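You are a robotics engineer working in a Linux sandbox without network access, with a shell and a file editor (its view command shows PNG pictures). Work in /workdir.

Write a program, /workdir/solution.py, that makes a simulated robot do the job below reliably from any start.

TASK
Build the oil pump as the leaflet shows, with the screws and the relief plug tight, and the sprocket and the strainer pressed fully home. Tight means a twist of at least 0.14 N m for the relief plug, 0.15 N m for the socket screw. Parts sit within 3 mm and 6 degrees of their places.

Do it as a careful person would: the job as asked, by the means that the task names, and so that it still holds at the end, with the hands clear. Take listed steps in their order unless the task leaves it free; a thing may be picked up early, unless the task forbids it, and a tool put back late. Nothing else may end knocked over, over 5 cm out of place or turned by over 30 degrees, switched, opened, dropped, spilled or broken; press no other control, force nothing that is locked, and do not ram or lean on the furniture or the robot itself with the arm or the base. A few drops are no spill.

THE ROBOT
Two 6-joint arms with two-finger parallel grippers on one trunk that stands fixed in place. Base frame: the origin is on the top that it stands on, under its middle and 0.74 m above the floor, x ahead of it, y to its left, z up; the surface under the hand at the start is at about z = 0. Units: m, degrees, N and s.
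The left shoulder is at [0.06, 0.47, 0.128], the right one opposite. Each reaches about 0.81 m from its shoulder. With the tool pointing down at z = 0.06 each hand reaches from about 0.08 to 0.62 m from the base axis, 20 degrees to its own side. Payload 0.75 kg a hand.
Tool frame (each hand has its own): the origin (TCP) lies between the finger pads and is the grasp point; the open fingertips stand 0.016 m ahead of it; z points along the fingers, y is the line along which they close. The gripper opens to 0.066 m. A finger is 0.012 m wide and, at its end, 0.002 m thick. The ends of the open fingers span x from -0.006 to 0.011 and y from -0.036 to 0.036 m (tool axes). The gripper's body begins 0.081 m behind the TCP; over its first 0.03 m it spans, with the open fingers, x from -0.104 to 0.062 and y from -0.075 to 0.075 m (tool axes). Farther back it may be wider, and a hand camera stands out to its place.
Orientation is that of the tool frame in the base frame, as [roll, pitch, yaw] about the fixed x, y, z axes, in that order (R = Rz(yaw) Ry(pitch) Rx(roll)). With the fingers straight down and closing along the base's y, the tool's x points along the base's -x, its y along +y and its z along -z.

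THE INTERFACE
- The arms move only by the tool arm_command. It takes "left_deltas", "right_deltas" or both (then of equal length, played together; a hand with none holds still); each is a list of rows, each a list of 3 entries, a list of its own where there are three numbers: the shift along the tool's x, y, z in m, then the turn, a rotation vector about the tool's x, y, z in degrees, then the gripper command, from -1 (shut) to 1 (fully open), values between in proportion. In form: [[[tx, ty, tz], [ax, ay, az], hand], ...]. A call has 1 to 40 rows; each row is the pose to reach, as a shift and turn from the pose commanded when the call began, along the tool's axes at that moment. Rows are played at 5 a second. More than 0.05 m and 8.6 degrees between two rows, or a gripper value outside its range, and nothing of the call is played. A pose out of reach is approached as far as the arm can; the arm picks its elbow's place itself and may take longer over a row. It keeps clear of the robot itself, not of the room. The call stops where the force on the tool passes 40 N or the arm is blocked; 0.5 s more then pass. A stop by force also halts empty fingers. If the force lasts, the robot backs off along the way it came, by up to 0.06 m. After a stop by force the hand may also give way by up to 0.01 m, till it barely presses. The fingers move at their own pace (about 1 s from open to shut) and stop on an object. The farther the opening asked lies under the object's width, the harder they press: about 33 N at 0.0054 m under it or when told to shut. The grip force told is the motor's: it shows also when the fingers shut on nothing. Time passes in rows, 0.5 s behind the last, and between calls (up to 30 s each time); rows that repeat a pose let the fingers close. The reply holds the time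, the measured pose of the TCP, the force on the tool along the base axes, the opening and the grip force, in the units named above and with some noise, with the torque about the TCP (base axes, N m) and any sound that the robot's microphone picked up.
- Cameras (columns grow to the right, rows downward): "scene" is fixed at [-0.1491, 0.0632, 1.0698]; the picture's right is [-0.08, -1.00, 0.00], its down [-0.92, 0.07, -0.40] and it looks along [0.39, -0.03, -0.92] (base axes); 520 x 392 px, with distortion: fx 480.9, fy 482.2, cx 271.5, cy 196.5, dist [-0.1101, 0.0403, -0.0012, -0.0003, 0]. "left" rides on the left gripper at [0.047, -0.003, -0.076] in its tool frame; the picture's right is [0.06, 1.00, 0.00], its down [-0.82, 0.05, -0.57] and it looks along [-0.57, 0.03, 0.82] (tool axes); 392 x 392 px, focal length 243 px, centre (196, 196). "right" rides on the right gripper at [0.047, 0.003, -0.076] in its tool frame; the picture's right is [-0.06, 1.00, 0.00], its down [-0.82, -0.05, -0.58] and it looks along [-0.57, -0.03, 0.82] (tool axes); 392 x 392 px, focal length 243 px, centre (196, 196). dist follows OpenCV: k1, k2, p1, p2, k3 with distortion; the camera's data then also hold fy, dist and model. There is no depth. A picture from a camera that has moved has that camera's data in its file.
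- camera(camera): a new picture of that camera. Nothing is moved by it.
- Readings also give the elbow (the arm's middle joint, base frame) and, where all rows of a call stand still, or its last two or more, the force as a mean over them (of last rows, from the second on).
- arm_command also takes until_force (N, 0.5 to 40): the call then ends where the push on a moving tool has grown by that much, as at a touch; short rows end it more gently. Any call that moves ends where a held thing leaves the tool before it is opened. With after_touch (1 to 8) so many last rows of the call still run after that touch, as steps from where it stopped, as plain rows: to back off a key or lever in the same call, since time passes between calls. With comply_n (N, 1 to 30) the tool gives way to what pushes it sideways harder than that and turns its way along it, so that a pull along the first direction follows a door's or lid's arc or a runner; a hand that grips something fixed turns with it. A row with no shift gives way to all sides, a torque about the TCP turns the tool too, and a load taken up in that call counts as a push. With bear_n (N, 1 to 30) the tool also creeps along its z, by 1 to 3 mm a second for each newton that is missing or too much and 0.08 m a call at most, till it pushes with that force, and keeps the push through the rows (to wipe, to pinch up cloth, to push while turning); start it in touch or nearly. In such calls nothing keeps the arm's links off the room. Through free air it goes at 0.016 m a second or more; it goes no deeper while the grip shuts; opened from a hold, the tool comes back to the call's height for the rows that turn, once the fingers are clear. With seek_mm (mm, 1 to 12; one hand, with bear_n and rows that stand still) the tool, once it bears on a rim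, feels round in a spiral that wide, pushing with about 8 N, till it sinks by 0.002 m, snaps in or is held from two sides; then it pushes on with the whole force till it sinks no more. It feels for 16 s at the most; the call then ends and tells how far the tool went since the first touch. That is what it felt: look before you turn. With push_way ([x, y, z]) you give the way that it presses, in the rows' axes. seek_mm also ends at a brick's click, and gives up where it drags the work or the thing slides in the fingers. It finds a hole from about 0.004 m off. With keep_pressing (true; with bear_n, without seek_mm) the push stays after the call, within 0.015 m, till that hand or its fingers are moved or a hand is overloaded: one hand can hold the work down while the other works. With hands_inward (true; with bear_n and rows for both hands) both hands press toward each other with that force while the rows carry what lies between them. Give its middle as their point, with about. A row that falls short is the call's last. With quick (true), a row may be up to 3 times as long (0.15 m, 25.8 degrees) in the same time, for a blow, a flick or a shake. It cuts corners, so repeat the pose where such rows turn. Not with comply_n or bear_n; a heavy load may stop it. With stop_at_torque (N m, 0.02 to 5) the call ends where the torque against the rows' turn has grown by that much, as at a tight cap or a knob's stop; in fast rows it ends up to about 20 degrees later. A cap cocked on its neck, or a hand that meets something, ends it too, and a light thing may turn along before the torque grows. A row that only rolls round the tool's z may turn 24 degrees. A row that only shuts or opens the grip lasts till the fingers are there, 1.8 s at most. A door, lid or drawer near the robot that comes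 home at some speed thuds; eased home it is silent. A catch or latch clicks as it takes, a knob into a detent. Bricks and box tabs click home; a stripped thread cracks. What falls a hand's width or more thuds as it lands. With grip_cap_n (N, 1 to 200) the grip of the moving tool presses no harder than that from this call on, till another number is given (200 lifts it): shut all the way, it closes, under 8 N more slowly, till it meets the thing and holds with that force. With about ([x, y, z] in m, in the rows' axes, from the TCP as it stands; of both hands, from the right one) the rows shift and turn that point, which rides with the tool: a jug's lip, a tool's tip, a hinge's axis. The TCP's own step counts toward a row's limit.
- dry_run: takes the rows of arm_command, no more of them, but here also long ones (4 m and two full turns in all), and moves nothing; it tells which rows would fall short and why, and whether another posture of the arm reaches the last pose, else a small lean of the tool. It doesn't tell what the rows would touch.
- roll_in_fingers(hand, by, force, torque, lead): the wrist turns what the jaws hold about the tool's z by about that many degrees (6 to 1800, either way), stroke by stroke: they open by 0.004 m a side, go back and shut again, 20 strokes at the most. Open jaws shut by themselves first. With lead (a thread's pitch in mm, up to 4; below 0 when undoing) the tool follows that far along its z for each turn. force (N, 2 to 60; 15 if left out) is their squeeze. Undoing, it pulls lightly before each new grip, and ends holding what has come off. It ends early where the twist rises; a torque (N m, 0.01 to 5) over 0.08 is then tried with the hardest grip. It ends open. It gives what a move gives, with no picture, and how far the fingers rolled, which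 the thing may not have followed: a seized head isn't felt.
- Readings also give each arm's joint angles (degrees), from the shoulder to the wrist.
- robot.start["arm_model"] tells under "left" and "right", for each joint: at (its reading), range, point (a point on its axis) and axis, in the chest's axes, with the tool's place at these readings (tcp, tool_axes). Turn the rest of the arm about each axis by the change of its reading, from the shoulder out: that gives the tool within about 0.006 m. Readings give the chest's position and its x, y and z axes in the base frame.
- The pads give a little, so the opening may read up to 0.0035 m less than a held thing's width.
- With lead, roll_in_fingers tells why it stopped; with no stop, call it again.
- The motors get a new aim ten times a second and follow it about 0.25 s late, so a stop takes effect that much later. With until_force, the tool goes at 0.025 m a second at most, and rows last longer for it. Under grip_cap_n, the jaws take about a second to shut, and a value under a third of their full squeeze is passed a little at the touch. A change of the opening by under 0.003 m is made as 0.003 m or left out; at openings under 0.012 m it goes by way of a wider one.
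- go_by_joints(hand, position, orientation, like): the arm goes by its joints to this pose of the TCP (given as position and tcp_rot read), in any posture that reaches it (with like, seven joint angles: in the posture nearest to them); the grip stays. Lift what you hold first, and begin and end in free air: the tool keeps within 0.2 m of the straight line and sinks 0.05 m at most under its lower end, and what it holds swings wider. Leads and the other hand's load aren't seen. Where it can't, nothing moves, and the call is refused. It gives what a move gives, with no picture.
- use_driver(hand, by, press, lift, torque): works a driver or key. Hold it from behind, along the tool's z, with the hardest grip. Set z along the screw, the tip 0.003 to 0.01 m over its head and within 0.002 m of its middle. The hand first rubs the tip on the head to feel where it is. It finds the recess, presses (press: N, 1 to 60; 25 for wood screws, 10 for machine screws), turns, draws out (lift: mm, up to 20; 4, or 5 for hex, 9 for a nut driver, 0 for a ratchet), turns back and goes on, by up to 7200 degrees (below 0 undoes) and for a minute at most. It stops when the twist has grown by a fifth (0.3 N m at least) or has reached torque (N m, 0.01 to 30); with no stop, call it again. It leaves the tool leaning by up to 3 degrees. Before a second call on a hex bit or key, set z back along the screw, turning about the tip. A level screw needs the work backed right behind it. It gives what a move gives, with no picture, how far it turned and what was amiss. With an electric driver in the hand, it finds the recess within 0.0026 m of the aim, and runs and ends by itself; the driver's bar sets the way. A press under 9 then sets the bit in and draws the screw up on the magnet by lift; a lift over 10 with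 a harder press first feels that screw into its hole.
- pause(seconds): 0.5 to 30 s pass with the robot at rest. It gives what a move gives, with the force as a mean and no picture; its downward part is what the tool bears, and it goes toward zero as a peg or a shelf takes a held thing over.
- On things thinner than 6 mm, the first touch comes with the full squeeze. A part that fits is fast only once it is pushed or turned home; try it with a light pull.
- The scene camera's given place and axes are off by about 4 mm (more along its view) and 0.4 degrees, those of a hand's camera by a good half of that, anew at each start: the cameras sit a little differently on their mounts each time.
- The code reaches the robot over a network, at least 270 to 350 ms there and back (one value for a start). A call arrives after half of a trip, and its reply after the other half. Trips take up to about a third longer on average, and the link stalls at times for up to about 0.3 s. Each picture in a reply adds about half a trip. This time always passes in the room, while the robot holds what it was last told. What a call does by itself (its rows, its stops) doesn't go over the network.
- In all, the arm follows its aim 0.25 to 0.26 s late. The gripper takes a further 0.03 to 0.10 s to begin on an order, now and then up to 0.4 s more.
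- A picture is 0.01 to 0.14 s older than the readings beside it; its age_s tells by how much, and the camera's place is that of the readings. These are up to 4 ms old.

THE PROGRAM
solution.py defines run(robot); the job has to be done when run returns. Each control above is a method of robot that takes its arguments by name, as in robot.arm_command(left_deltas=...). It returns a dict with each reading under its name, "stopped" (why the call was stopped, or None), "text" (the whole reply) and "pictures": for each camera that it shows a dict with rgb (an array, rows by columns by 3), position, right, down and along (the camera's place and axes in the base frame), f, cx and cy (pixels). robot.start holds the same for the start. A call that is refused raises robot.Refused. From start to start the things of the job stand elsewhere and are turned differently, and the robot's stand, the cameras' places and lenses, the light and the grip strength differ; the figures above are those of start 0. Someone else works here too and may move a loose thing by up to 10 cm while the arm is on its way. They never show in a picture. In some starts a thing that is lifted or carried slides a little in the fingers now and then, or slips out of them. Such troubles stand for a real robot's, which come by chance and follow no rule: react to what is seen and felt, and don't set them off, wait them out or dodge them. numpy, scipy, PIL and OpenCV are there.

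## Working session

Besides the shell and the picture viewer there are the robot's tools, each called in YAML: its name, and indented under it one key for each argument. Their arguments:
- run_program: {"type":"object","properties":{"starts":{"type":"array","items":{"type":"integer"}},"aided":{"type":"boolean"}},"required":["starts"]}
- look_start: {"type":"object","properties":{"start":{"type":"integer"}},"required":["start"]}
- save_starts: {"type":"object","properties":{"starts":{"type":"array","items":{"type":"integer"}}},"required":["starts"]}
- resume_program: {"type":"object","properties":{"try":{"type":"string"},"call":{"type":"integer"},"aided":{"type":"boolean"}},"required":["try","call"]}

Start 0 reads:
clock: 0.0
left_position: [0.3431, 0.082, 0.2348]
left_tcp_rot: [179.2, -0.5, 179.7]
left_ft_force: [-0.3, 0.1, 0.9]
left_torque: [-0.01, 0.02, 0.03]
left_opening: 0.0659
left_finger_force: 0.1
left_joint angles: [53.9, 27.5, 0.0, 49.4, 0.0, 104.1, 53.6]
left_elbow: [0.1731, 0.3151, 0.367]
right_position: [0.3368, -0.2469, 0.2363]
right_tcp_rot: [-179.4, -0.7, -179.8]
right_ft_force: [-0.2, -0.2, 0.1]
right_torque: [-0.02, 0.01, -0.04]
right_opening: 0.0659
right_finger_force: 0.1
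right_joint angles: [38.9, -0.1, 0.0, 88.6, 0.0, 92.4, 38.6]
right_elbow: [0.106, -0.4329, 0.4279]
chest position: [0.0001, 0.0001, 0.128]
chest axes: [[1.0, -0.0004, 0.0], [0.0004, 1.0, 0.0], [0.0, 0.0, 1.0]]
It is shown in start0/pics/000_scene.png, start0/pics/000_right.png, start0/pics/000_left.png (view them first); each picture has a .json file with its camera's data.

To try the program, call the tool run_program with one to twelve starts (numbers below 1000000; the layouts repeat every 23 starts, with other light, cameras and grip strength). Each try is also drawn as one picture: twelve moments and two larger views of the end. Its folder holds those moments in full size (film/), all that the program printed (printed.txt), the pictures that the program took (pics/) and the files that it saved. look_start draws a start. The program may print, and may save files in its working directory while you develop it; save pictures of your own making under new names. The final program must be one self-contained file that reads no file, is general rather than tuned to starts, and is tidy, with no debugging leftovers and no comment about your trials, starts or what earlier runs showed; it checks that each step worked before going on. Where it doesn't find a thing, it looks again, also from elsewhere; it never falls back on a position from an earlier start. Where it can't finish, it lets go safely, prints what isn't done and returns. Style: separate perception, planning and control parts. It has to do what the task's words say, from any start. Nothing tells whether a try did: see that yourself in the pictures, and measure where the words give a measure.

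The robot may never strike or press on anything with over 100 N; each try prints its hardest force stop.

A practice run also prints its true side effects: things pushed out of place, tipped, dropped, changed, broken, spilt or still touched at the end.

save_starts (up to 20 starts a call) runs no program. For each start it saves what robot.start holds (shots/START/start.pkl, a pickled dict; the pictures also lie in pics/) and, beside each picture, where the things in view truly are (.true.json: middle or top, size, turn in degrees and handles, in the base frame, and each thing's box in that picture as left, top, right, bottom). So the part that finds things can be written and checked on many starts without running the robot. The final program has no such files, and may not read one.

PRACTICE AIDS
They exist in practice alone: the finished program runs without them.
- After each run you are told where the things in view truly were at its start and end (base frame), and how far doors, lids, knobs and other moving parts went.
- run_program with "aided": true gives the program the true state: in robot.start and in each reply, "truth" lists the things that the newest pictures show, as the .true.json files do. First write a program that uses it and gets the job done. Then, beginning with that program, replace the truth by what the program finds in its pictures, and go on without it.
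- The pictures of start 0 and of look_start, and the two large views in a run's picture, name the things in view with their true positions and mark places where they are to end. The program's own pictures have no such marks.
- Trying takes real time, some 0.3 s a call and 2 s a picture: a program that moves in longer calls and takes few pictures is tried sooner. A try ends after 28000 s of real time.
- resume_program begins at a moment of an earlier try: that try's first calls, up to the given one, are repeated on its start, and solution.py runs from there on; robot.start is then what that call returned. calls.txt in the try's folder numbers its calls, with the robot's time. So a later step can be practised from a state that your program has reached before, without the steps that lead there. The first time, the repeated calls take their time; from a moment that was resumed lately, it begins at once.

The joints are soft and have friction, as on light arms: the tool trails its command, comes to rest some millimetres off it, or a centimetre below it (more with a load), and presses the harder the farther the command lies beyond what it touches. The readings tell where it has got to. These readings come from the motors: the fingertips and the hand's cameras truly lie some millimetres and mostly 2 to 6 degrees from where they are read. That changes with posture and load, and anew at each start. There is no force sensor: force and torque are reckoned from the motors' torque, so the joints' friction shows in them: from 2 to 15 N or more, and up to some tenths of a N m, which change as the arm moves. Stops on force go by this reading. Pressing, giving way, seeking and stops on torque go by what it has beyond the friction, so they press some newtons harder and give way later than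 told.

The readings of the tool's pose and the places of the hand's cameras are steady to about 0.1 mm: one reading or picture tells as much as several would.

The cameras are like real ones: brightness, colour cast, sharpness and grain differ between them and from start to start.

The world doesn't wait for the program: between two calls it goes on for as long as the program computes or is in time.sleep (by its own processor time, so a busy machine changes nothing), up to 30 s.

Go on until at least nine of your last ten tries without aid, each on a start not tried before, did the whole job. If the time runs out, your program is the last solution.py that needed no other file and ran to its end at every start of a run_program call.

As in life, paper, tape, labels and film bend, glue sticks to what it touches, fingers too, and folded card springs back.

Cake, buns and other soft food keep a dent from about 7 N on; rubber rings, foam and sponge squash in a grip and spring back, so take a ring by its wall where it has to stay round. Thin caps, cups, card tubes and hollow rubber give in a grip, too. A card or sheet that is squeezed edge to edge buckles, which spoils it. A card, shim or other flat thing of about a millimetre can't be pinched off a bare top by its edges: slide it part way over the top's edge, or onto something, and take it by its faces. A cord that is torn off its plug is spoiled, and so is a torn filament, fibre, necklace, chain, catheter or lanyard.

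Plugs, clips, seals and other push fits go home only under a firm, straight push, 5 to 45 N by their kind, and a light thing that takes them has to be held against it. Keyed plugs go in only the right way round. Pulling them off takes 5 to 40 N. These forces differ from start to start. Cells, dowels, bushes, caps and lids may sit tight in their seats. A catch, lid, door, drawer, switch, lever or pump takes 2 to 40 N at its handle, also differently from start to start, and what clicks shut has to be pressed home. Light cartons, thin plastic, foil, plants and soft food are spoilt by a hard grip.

```bash
cd /workdir; ls -laR . | head -50; cat start0/pics/*.json; nproc; free -g; python3 -c "import cv2, scipy, numpy; print(cv2.__version__, scipy.__version__, numpy.__version__)"; python3 --version
```

```text
.:
total 16
drwxr-xr-x  4 agent agent 4096 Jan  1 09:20 .
drwxr-xr-x 22 root  root  4096 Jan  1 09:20 ..
drwxr-xr-x  2 agent agent 4096 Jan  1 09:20 pics
drwxr-xr-x  3 agent agent 4096 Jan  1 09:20 start0

./pics:
total 8
drwxr-xr-x 2 agent agent 4096 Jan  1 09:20 .
drwxr-xr-x 4 agent agent 4096 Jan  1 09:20 ..

./start0:
total 12
drwxr-xr-x 3 agent agent 4096 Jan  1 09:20 .
drwxr-xr-x 4 agent agent 4096 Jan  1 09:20 ..
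drwxr-xr-x 2 agent agent 4096 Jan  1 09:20 pics

./start0/pics:
total 792
drwxr-xr-x 2 agent agent   4096 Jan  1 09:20 .
drwxr-xr-x 3 agent agent   4096 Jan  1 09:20 ..
-rw-r--r-- 1 agent agent    195 Jan  1  1970 000_left.json
-rw-r--r-- 1 agent agent 226068 Jan  1  1970 000_left.png
-rw-r--r-- 1 agent agent    199 Jan  1  1970 000_right.json
-rw-r--r-- 1 agent agent 206486 Jan  1  1970 000_right.png
-rw-r--r-- 1 agent agent    280 Jan  1  1970 000_scene.json
-rw-r--r-- 1 agent agent 348807 Jan  1  1970 000_scene.png
{"position": [0.2975, 0.0792, 0.311], "right": [-0.0532, 0.9984, 0.0151], "down": [0.822, 0.0352, 0.5684], "along": [0.567, 0.0427, -0.8226], "f": 242.7, "cx": 196.0, "cy": 196.0, "age_s": 0.025}{"position": [0.2916, -0.2441, 0.3122], "right": [0.0575, 0.9983, -0.0102], "down": [0.823, -0.0416, 0.5664], "along": [0.5651, -0.041, -0.8241], "f": 242.7, "cx": 196.0, "cy": 196.0, "age_s": 0.041}{"position": [-0.1491, 0.0632, 1.0698], "right": [-0.0802, -0.9968, 0.0], "down": [-0.9153, 0.0736, -0.3961], "along": [0.3948, -0.0318, -0.9182], "f": 480.9, "cx": 271.5, "cy": 196.5, "fy": 482.2, "dist": [-0.1101, 0.0403, -0.0012, -0.0003, 0], "model": "radial", "age_s": 0.094}2
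               total        used        free      shared  buff/cache   available
Mem:               3           0           3           0           0           3
Swap:              0           0           0
4.12.0 1.16.1 2.3.5
Python 3.13.15
```

View /workdir/start0/pics/000_scene.png

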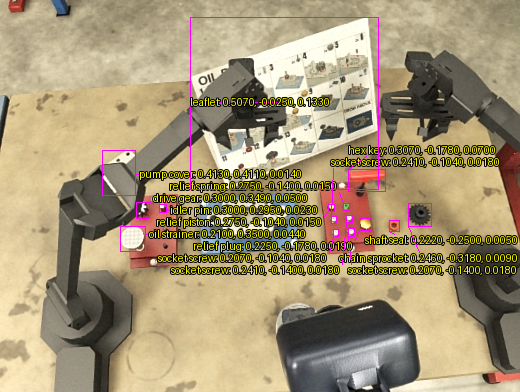

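View /workdir/start0/pics/000_right.png

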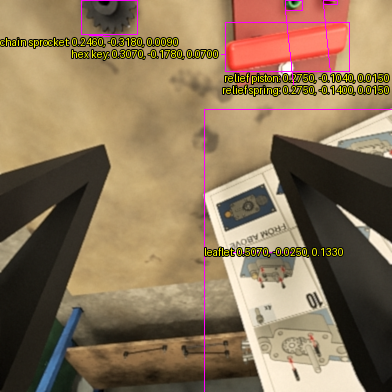

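View /workdir/start0/pics/000_left.png

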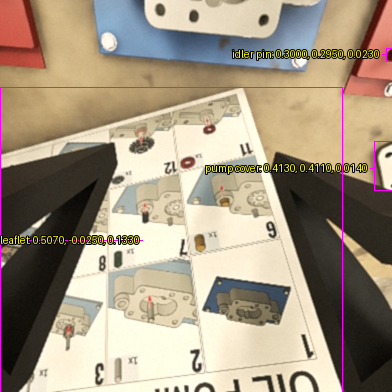

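save_starts:
  starts: [0,1,2,3,4,5,6,7,8,9,10,11,12,13,14,15,16,17,18,19]

```text
shots/0: start.pkl, pics/000_scene.true.json, pics/000_right.true.json, pics/000_left.true.json
shots/1: start.pkl, pics/000_scene.true.json, pics/000_right.true.json, pics/000_left.true.json
shots/2: start.pkl, pics/000_scene.true.json, pics/000_right.true.json, pics/000_left.true.json
shots/3: start.pkl, pics/000_scene.true.json, pics/000_right.true.json, pics/000_left.true.json
shots/4: start.pkl, pics/000_scene.true.json, pics/000_right.true.json, pics/000_left.true.json
shots/5: start.pkl, pics/000_scene.true.json, pics/000_right.true.json, pics/000_left.true.json
shots/6: start.pkl, pics/000_scene.true.json, pics/000_right.true.json, pics/000_left.true.json
shots/7: start.pkl, pics/000_scene.true.json, pics/000_right.true.json, pics/000_left.true.json
shots/8: start.pkl, pics/000_scene.true.json, pics/000_right.true.json, pics/000_left.true.json
shots/9: start.pkl, pics/000_scene.true.json, pics/000_right.true.json, pics/000_left.true.json
shots/10: start.pkl, pics/000_scene.true.json, pics/000_right.true.json, pics/000_left.true.json
shots/11: start.pkl, pics/000_scene.true.json, pics/000_right.true.json, pics/000_left.true.json
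shots/12: start.pkl, pics/000_scene.true.json, pics/000_right.true.json, pics/000_left.true.json
shots/13: start.pkl, pics/000_scene.true.json, pics/000_right.true.json, pics/000_left.true.json
shots/14: start.pkl, pics/000_scene.true.json, pics/000_right.true.json, pics/000_left.true.json
shots/15: start.pkl, pics/000_scene.true.json, pics/000_right.true.json, pics/000_left.true.json
shots/16: start.pkl, pics/000_scene.true.json, pics/000_right.true.json, pics/000_left.true.json
shots/17: start.pkl, pics/000_scene.true.json, pics/000_right.true.json, pics/000_left.true.json
shots/18: start.pkl, pics/000_scene.true.json, pics/000_right.true.json, pics/000_left.true.json
shots/19: start.pkl, pics/000_scene.true.json, pics/000_right.true.json, pics/000_left.true.json
```

look_start:
  start: 1

```text
clock: 0.0
left_position: [0.3324, 0.1166, 0.2359]
left_tcp_rot: [179.3, -0.6, 179.6]
left_ft_force: [0.2, 0.2, -0.5]
left_torque: [0.01, -0.03, -0.02]
left_opening: 0.066
left_finger_force: 0.1
left_joint angles: [52.3, 18.6, 0.0, 63.3, 0.1, 99.0, 52.0]
left_elbow: [0.153, 0.3489, 0.3931]
right_position: [0.3044, -0.177, 0.2362]
right_tcp_rot: [-179.4, -0.7, -179.8]
right_ft_force: [0.2, 0.7, 0.5]
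right_torque: [0.02, 0.03, -0.01]
right_opening: 0.066
right_finger_force: 0.1
right_joint angles: [50.1, 4.9, 0.0, 82.4, 0.2, 93.6, 49.8]
right_elbow: [0.1151, -0.4051, 0.422]
chest position: [0.0, -0.0001, 0.128]
chest axes: [[1.0, -0.0004, 0.0], [0.0004, 1.0, 0.0], [0.0, 0.0, 1.0]]
pictures: runs/002_start1/pics/000_scene.png, runs/002_start1/pics/000_right.png, runs/002_start1/pics/000_left.png
```

```bash
cd /workdir; ls shots/0 shots/0/pics; cat shots/0/pics/000_scene.true.json; echo; cat shots/0/pics/000_left.true.json; echo; python3 -c "
import pickle
d=pickle.load(open('shots/0/start.pkl','rb'))
for k,v in d.items():
    if k=='pictures':
        for c,p in v.items(): print(c,{kk:(vv if kk!='rgb' else vv.shape) for kk,vv in p.items()})
    else: print(k,v)
"
```

```text
shots/0:
pics
start.pkl

shots/0/pics:
000_left.json
000_left.png
000_left.true.json
000_right.json
000_right.png
000_right.true.json
000_scene.json
000_scene.png
000_scene.true.json
{"time_s": 0.0, "things": [{"name": "idler pin", "centre": [0.3, 0.295, 0.023], "size": [0.012, 0.012, 0.037], "yaw": -90.0, "tilt": 0, "foot_top_z": [0.004, 0.041], "box": [159, 204, 166, 212]}, {"name": "drive gear", "centre": [0.3, 0.349, 0.05], "size": [0.038, 0.038, 0.092], "yaw": -90.0, "tilt": 0, "foot_top_z": [0.004, 0.096], "box": [136, 202, 149, 218]}, {"name": "relief piston", "centre": [0.275, -0.104, 0.015], "size": [0.014, 0.014, 0.022], "yaw": -90.0, "tilt": 0, "foot_top_z": [0.004, 0.026], "box": [328, 204, 334, 211]}, {"name": "relief spring", "centre": [0.275, -0.14, 0.015], "size": [0.012, 0.012, 0.021], "yaw": -90.0, "tilt": 0, "foot_top_z": [0.004, 0.025], "box": [343, 203, 349, 210]}, {"name": "pump cover", "centre": [0.413, 0.411, 0.014], "size": [0.116, 0.084, 0.027], "yaw": -54.0, "tilt": 0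, "foot_top_z": [0.0, 0.027], "box": [102, 150, 135, 195]}, {"name": "shaft seal", "centre": [0.222, -0.25, 0.005], "size": [0.024, 0.024, 0.009], "yaw": -102.0, "tilt": 0, "foot_top_z": [0.0, 0.009], "box": [389, 220, 399, 231]}, {"name": "relief plug", "centre": [0.225, -0.178, 0.019], "size": [0.028, 0.024, 0.02], "yaw": -90.0, "tilt": 0, "foot_top_z": [0.009, 0.029], "box": [359, 218, 371, 230]}, {"name": "chain sprocket", "centre": [0.246, -0.318, 0.009], "size": [0.054, 0.054, 0.018], "yaw": -109.0, "tilt": 0, "foot_top_z": [0.0, 0.018], "box": [408, 203, 431, 226]}, {"name": "oil strainer", "centre": [0.21, 0.35, 0.044], "size": [0.05, 0.05, 0.08], "yaw": -90.0, "tilt": 0, "foot_top_z": [0.004, 0.084], "box": [120, 226, 145, 251]}, {"name": "socket screw", "centre": [0.207, -0.14, 0.018], "size": [0.013, 0.013, 0.028], "yaw": -90.0, "tilt": 0, "foot_top_z": [0.004, 0.032], "box": [348, 228, 354, 236]}, {"name": "socket screw", "centre": [0.207, -0.104, 0.018], "size": [0.013, 0.013, 0.028], "yaw": -90.0, "tilt": 0, "foot_top_z": [0.004, 0.032], "box": [333, 229, 338, 236]}, {"name": "socket screw", "centre": [0.241, -0.14, 0.018], "size": [0.013, 0.013, 0.028], "yaw": -90.0, "tilt": 0, "foot_top_z": [0.004, 0.032], "box": [346, 215, 352, 222]}, {"name": "socket screw", "centre": [0.241, -0.104, 0.018], "size": [0.013, 0.013, 0.028], "yaw": -90.0, "tilt": 0, "foot_top_z": [0.004, 0.032], "box": [331, 216, 336, 223]}, {"name": "hex key", "centre": [0.307, -0.178, 0.07], "size": [0.08, 0.018, 0.11], "yaw": -90.0, "tilt": 0, "foot_top_z": [0.015, 0.125], "box": [348, 169, 385, 191]}, {"name": "leaflet", "centre": [0.507, -0.025, 0.133], "size": [0.42, 0.193, 0.265], "yaw": -71.0, "tilt": 0, "foot_top_z": [0.0, 0.265], "box": [190, 17, 378, 189]}]}
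{"time_s": 0.0, "things": [{"name": "idler pin", "centre": [0.3, 0.295, 0.023], "size": [0.012, 0.012, 0.037], "yaw": -90.0, "tilt": 0, "foot_top_z": [0.004, 0.041], "box": [386, 48, 392, 61]}, {"name": "drive gear", "centre": [0.3, 0.349, 0.05], "size": [0.038, 0.038, 0.092], "yaw": -90.0, "tilt": 0, "foot_top_z": [0.004, 0.096]}, {"name": "relief piston", "centre": [0.275, -0.104, 0.015], "size": [0.014, 0.014, 0.022], "yaw": -90.0, "tilt": 0, "foot_top_z": [0.004, 0.026]}, {"name": "relief spring", "centre": [0.275, -0.14, 0.015], "size": [0.012, 0.012, 0.021], "yaw": -90.0, "tilt": 0, "foot_top_z": [0.004, 0.025]}, {"name": "pump cover", "centre": [0.413, 0.411, 0.014], "size": [0.116, 0.084, 0.027], "yaw": -54.0, "tilt": 0, "foot_top_z": [0.0, 0.027], "box": [374, 141, 392, 190]}, {"name": "shaft seal", "centre": [0.222, -0.25, 0.005], "size": [0.024, 0.024, 0.009], "yaw": -102.0, "tilt": 0, "foot_top_z": [0.0, 0.009]}, {"name": "relief plug", "centre": [0.225, -0.178, 0.019], "size": [0.028, 0.024, 0.02], "yaw": -90.0, "tilt": 0, "foot_top_z": [0.009, 0.029]}, {"name": "chain sprocket", "centre": [0.246, -0.318, 0.009], "size": [0.054, 0.054, 0.018], "yaw": -109.0, "tilt": 0, "foot_top_z": [0.0, 0.018]}, {"name": "oil strainer", "centre": [0.21, 0.35, 0.044], "size": [0.05, 0.05, 0.08], "yaw": -90.0, "tilt": 0, "foot_top_z": [0.004, 0.084]}, {"name": "socket screw", "centre": [0.207, -0.14, 0.018], "size": [0.013, 0.013, 0.028], "yaw": -90.0, "tilt": 0, "foot_top_z": [0.004, 0.032]}, {"name": "socket screw", "centre": [0.207, -0.104, 0.018], "size": [0.013, 0.013, 0.028], "yaw": -90.0, "tilt": 0, "foot_top_z": [0.004, 0.032]}, {"name": "socket screw", "centre": [0.241, -0.14, 0.018], "size": [0.013, 0.013, 0.028], "yaw": -90.0, "tilt": 0, "foot_top_z": [0.004, 0.032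]}, {"name": "socket screw", "centre": [0.241, -0.104, 0.018], "size": [0.013, 0.013, 0.028], "yaw": -90.0, "tilt": 0, "foot_top_z": [0.004, 0.032]}, {"name": "hex key", "centre": [0.307, -0.178, 0.07], "size": [0.08, 0.018, 0.11], "yaw": -90.0, "tilt": 0, "foot_top_z": [0.015, 0.125]}, {"name": "leaflet", "centre": [0.507, -0.025, 0.133], "size": [0.42, 0.193, 0.265], "yaw": -71.0, "tilt": 0, "foot_top_z": [0.0, 0.265], "box": [0, 87, 342, 392]}]}
stopped None
text clock: 0.0
left_position: [0.3431, 0.082, 0.2348]
left_tcp_rot: [179.2, -0.5, 179.7]
left_ft_force: [-0.3, 0.1, 0.9]
left_torque: [-0.01, 0.02, 0.03]
left_opening: 0.0659
left_finger_force: 0.1
left_joint angles: [53.9, 27.5, 0.0, 49.4, 0.0, 104.1, 53.6]
left_elbow: [0.1731, 0.3151, 0.367]
right_position: [0.3368, -0.2469, 0.2363]
right_tcp_rot: [-179.4, -0.7, -179.8]
right_ft_force: [-0.2, -0.2, 0.1]
right_torque: [-0.02, 0.01, -0.04]
right_opening: 0.0659
right_finger_force: 0.1
right_joint angles: [38.9, -0.1, 0.0, 88.6, 0.0, 92.4, 38.6]
right_elbow: [0.106, -0.4329, 0.4279]
chest position: [0.0001, 0.0001, 0.128]
chest axes: [[1.0, -0.0004, 0.0], [0.0004, 1.0, 0.0], [0.0, 0.0, 1.0]]
clock 0.0
left_position [0.3431, 0.082, 0.2348]
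left_tcp_rot [179.2, -0.5, 179.7]
left_ft_force [-0.3, 0.1, 0.9]
left_torque [-0.01, 0.02, 0.03]
left_opening 0.0659
left_finger_force 0.1
left_joint angles [53.9, 27.5, 0.0, 49.4, 0.0, 104.1, 53.6]
left_elbow [0.1731, 0.3151, 0.367]
right_position [0.3368, -0.2469, 0.2363]
right_tcp_rot [-179.4, -0.7, -179.8]
right_ft_force [-0.2, -0.2, 0.1]
right_torque [-0.02, 0.01, -0.04]
right_opening 0.0659
right_finger_force 0.1
right_joint angles [38.9, -0.1, 0.0, 88.6, 0.0, 92.4, 38.6]
right_elbow [0.106, -0.4329, 0.4279]
chest position [0.0001, 0.0001, 0.128]
chest axes [[1.0, -0.0004, 0.0], [0.0004, 1.0, 0.0], [0.0, 0.0, 1.0]]
scene {'position': array([-0.1491,  0.0632,  1.0698]), 'right': array([-0.0802, -0.9968,  0.    ]), 'down': array([-0.9153,  0.0736, -0.3961]), 'along': array([ 0.3948, -0.0318, -0.9182]), 'f': 480.9, 'cx': 271.5, 'cy': 196.5, 'fy': 482.2, 'dist': array([-0.1101,  0.0403, -0.0012, -0.0003,  0.    ]), 'model': 'radial', 'age_s': 0.094, 'rgb': (392, 520, 3)}
right {'position': array([ 0.2916, -0.2441,  0.3122]), 'right': array([ 0.0575,  0.9983, -0.0102]), 'down': array([ 0.823 , -0.0416,  0.5664]), 'along': array([ 0.5651, -0.041 , -0.8241]), 'f': 242.7, 'cx': 196.0, 'cy': 196.0, 'age_s': 0.041, 'rgb': (392, 392, 3)}
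left {'position': array([0.2975, 0.0792, 0.311 ]), 'right': array([-0.0532,  0.9984,  0.0151]), 'down': array([0.822 , 0.0352, 0.5684]), 'along': array([ 0.567 ,  0.0427, -0.8226]), 'f': 242.7, 'cx': 196.0, 'cy': 196.0, 'age_s': 0.025, 'rgb': (392, 392, 3)}
arm_model {'left': {'at': [53.89, 27.51, 0.0, 49.41, 0.0, 104.07, 53.55], 'range': [[-175.0, 175.0], [-104.0, 70.0], [0.0, 0.0], [2.0, 178.0], [-175.0, 175.0], [-105.0, 126.0], [-175.0, 175.0]], 'point': [[0.06, 0.47, -0.048], [0.06, 0.47, 0.0], [0.06, 0.47, 0.0], [0.1728, 0.3154, 0.2386], [0.2876, 0.158, 0.2839], [0.345, 0.0793, 0.3065], [0.344, 0.0808, 0.2018]], 'axis': [[0.0, 0.0, -1.0], [0.8078, 0.5894, 0.0], [0.0, 0.0, 0.0], [0.8078, 0.5894, 0.0], [-0.5741, 0.7869, -0.2264], [0.8078, 0.5894, 0.0001], [0.0102, -0.014, 0.9999]], 'slides': [False, False, False, False, False, False, False], 'tcp': [0.3431, 0.0821, 0.1068], 'tool_axes': [[-0.9999, 0.005, 0.0094], [0.0051, 0.9999, 0.014], [-0.0094, 0.014, -0.9999]]}, 'right': {'at': [38.91, -0.12, 0.0, 88.6, 0.0, 92.45, 38.63], 'range': [[-175.0, 175.0], [-104.0, 70.0], [0.0, 0.0], [2.0, 178.0], [-175.0, 175.0], [-105.0, 126.0], [-175.0, 175.0]], 'point': [[0.06, -0.47, -0.048], [0.06, -0.47, 0.0], [0.06, -0.47, 0.0], [0.1058, -0.433, 0.3002], [0.2614, -0.3074, 0.3055], [0.3392, -0.2447, 0.3081], [0.3379, -0.2457, 0.2034]], 'axis': [[0.0, 0.0, 1.0], [-0.628, 0.7782, 0.0], [0.0, 0.0, 0.0], [-0.628, 0.7782, 0.0], [0.7779, 0.6278, 0.0266], [-0.628, 0.7782, -0.0001], [-0.0125, -0.0102, -0.9999]], 'slides': [False, False, False, False, False, False, False], 'tcp': [0.3368, -0.2467, 0.1084], 'tool_axes': [[-0.9999, -0.0039, 0.0118], [-0.0041, 0.9999, -0.0101], [-0.0117, -0.0102, -0.9999]]}}
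```

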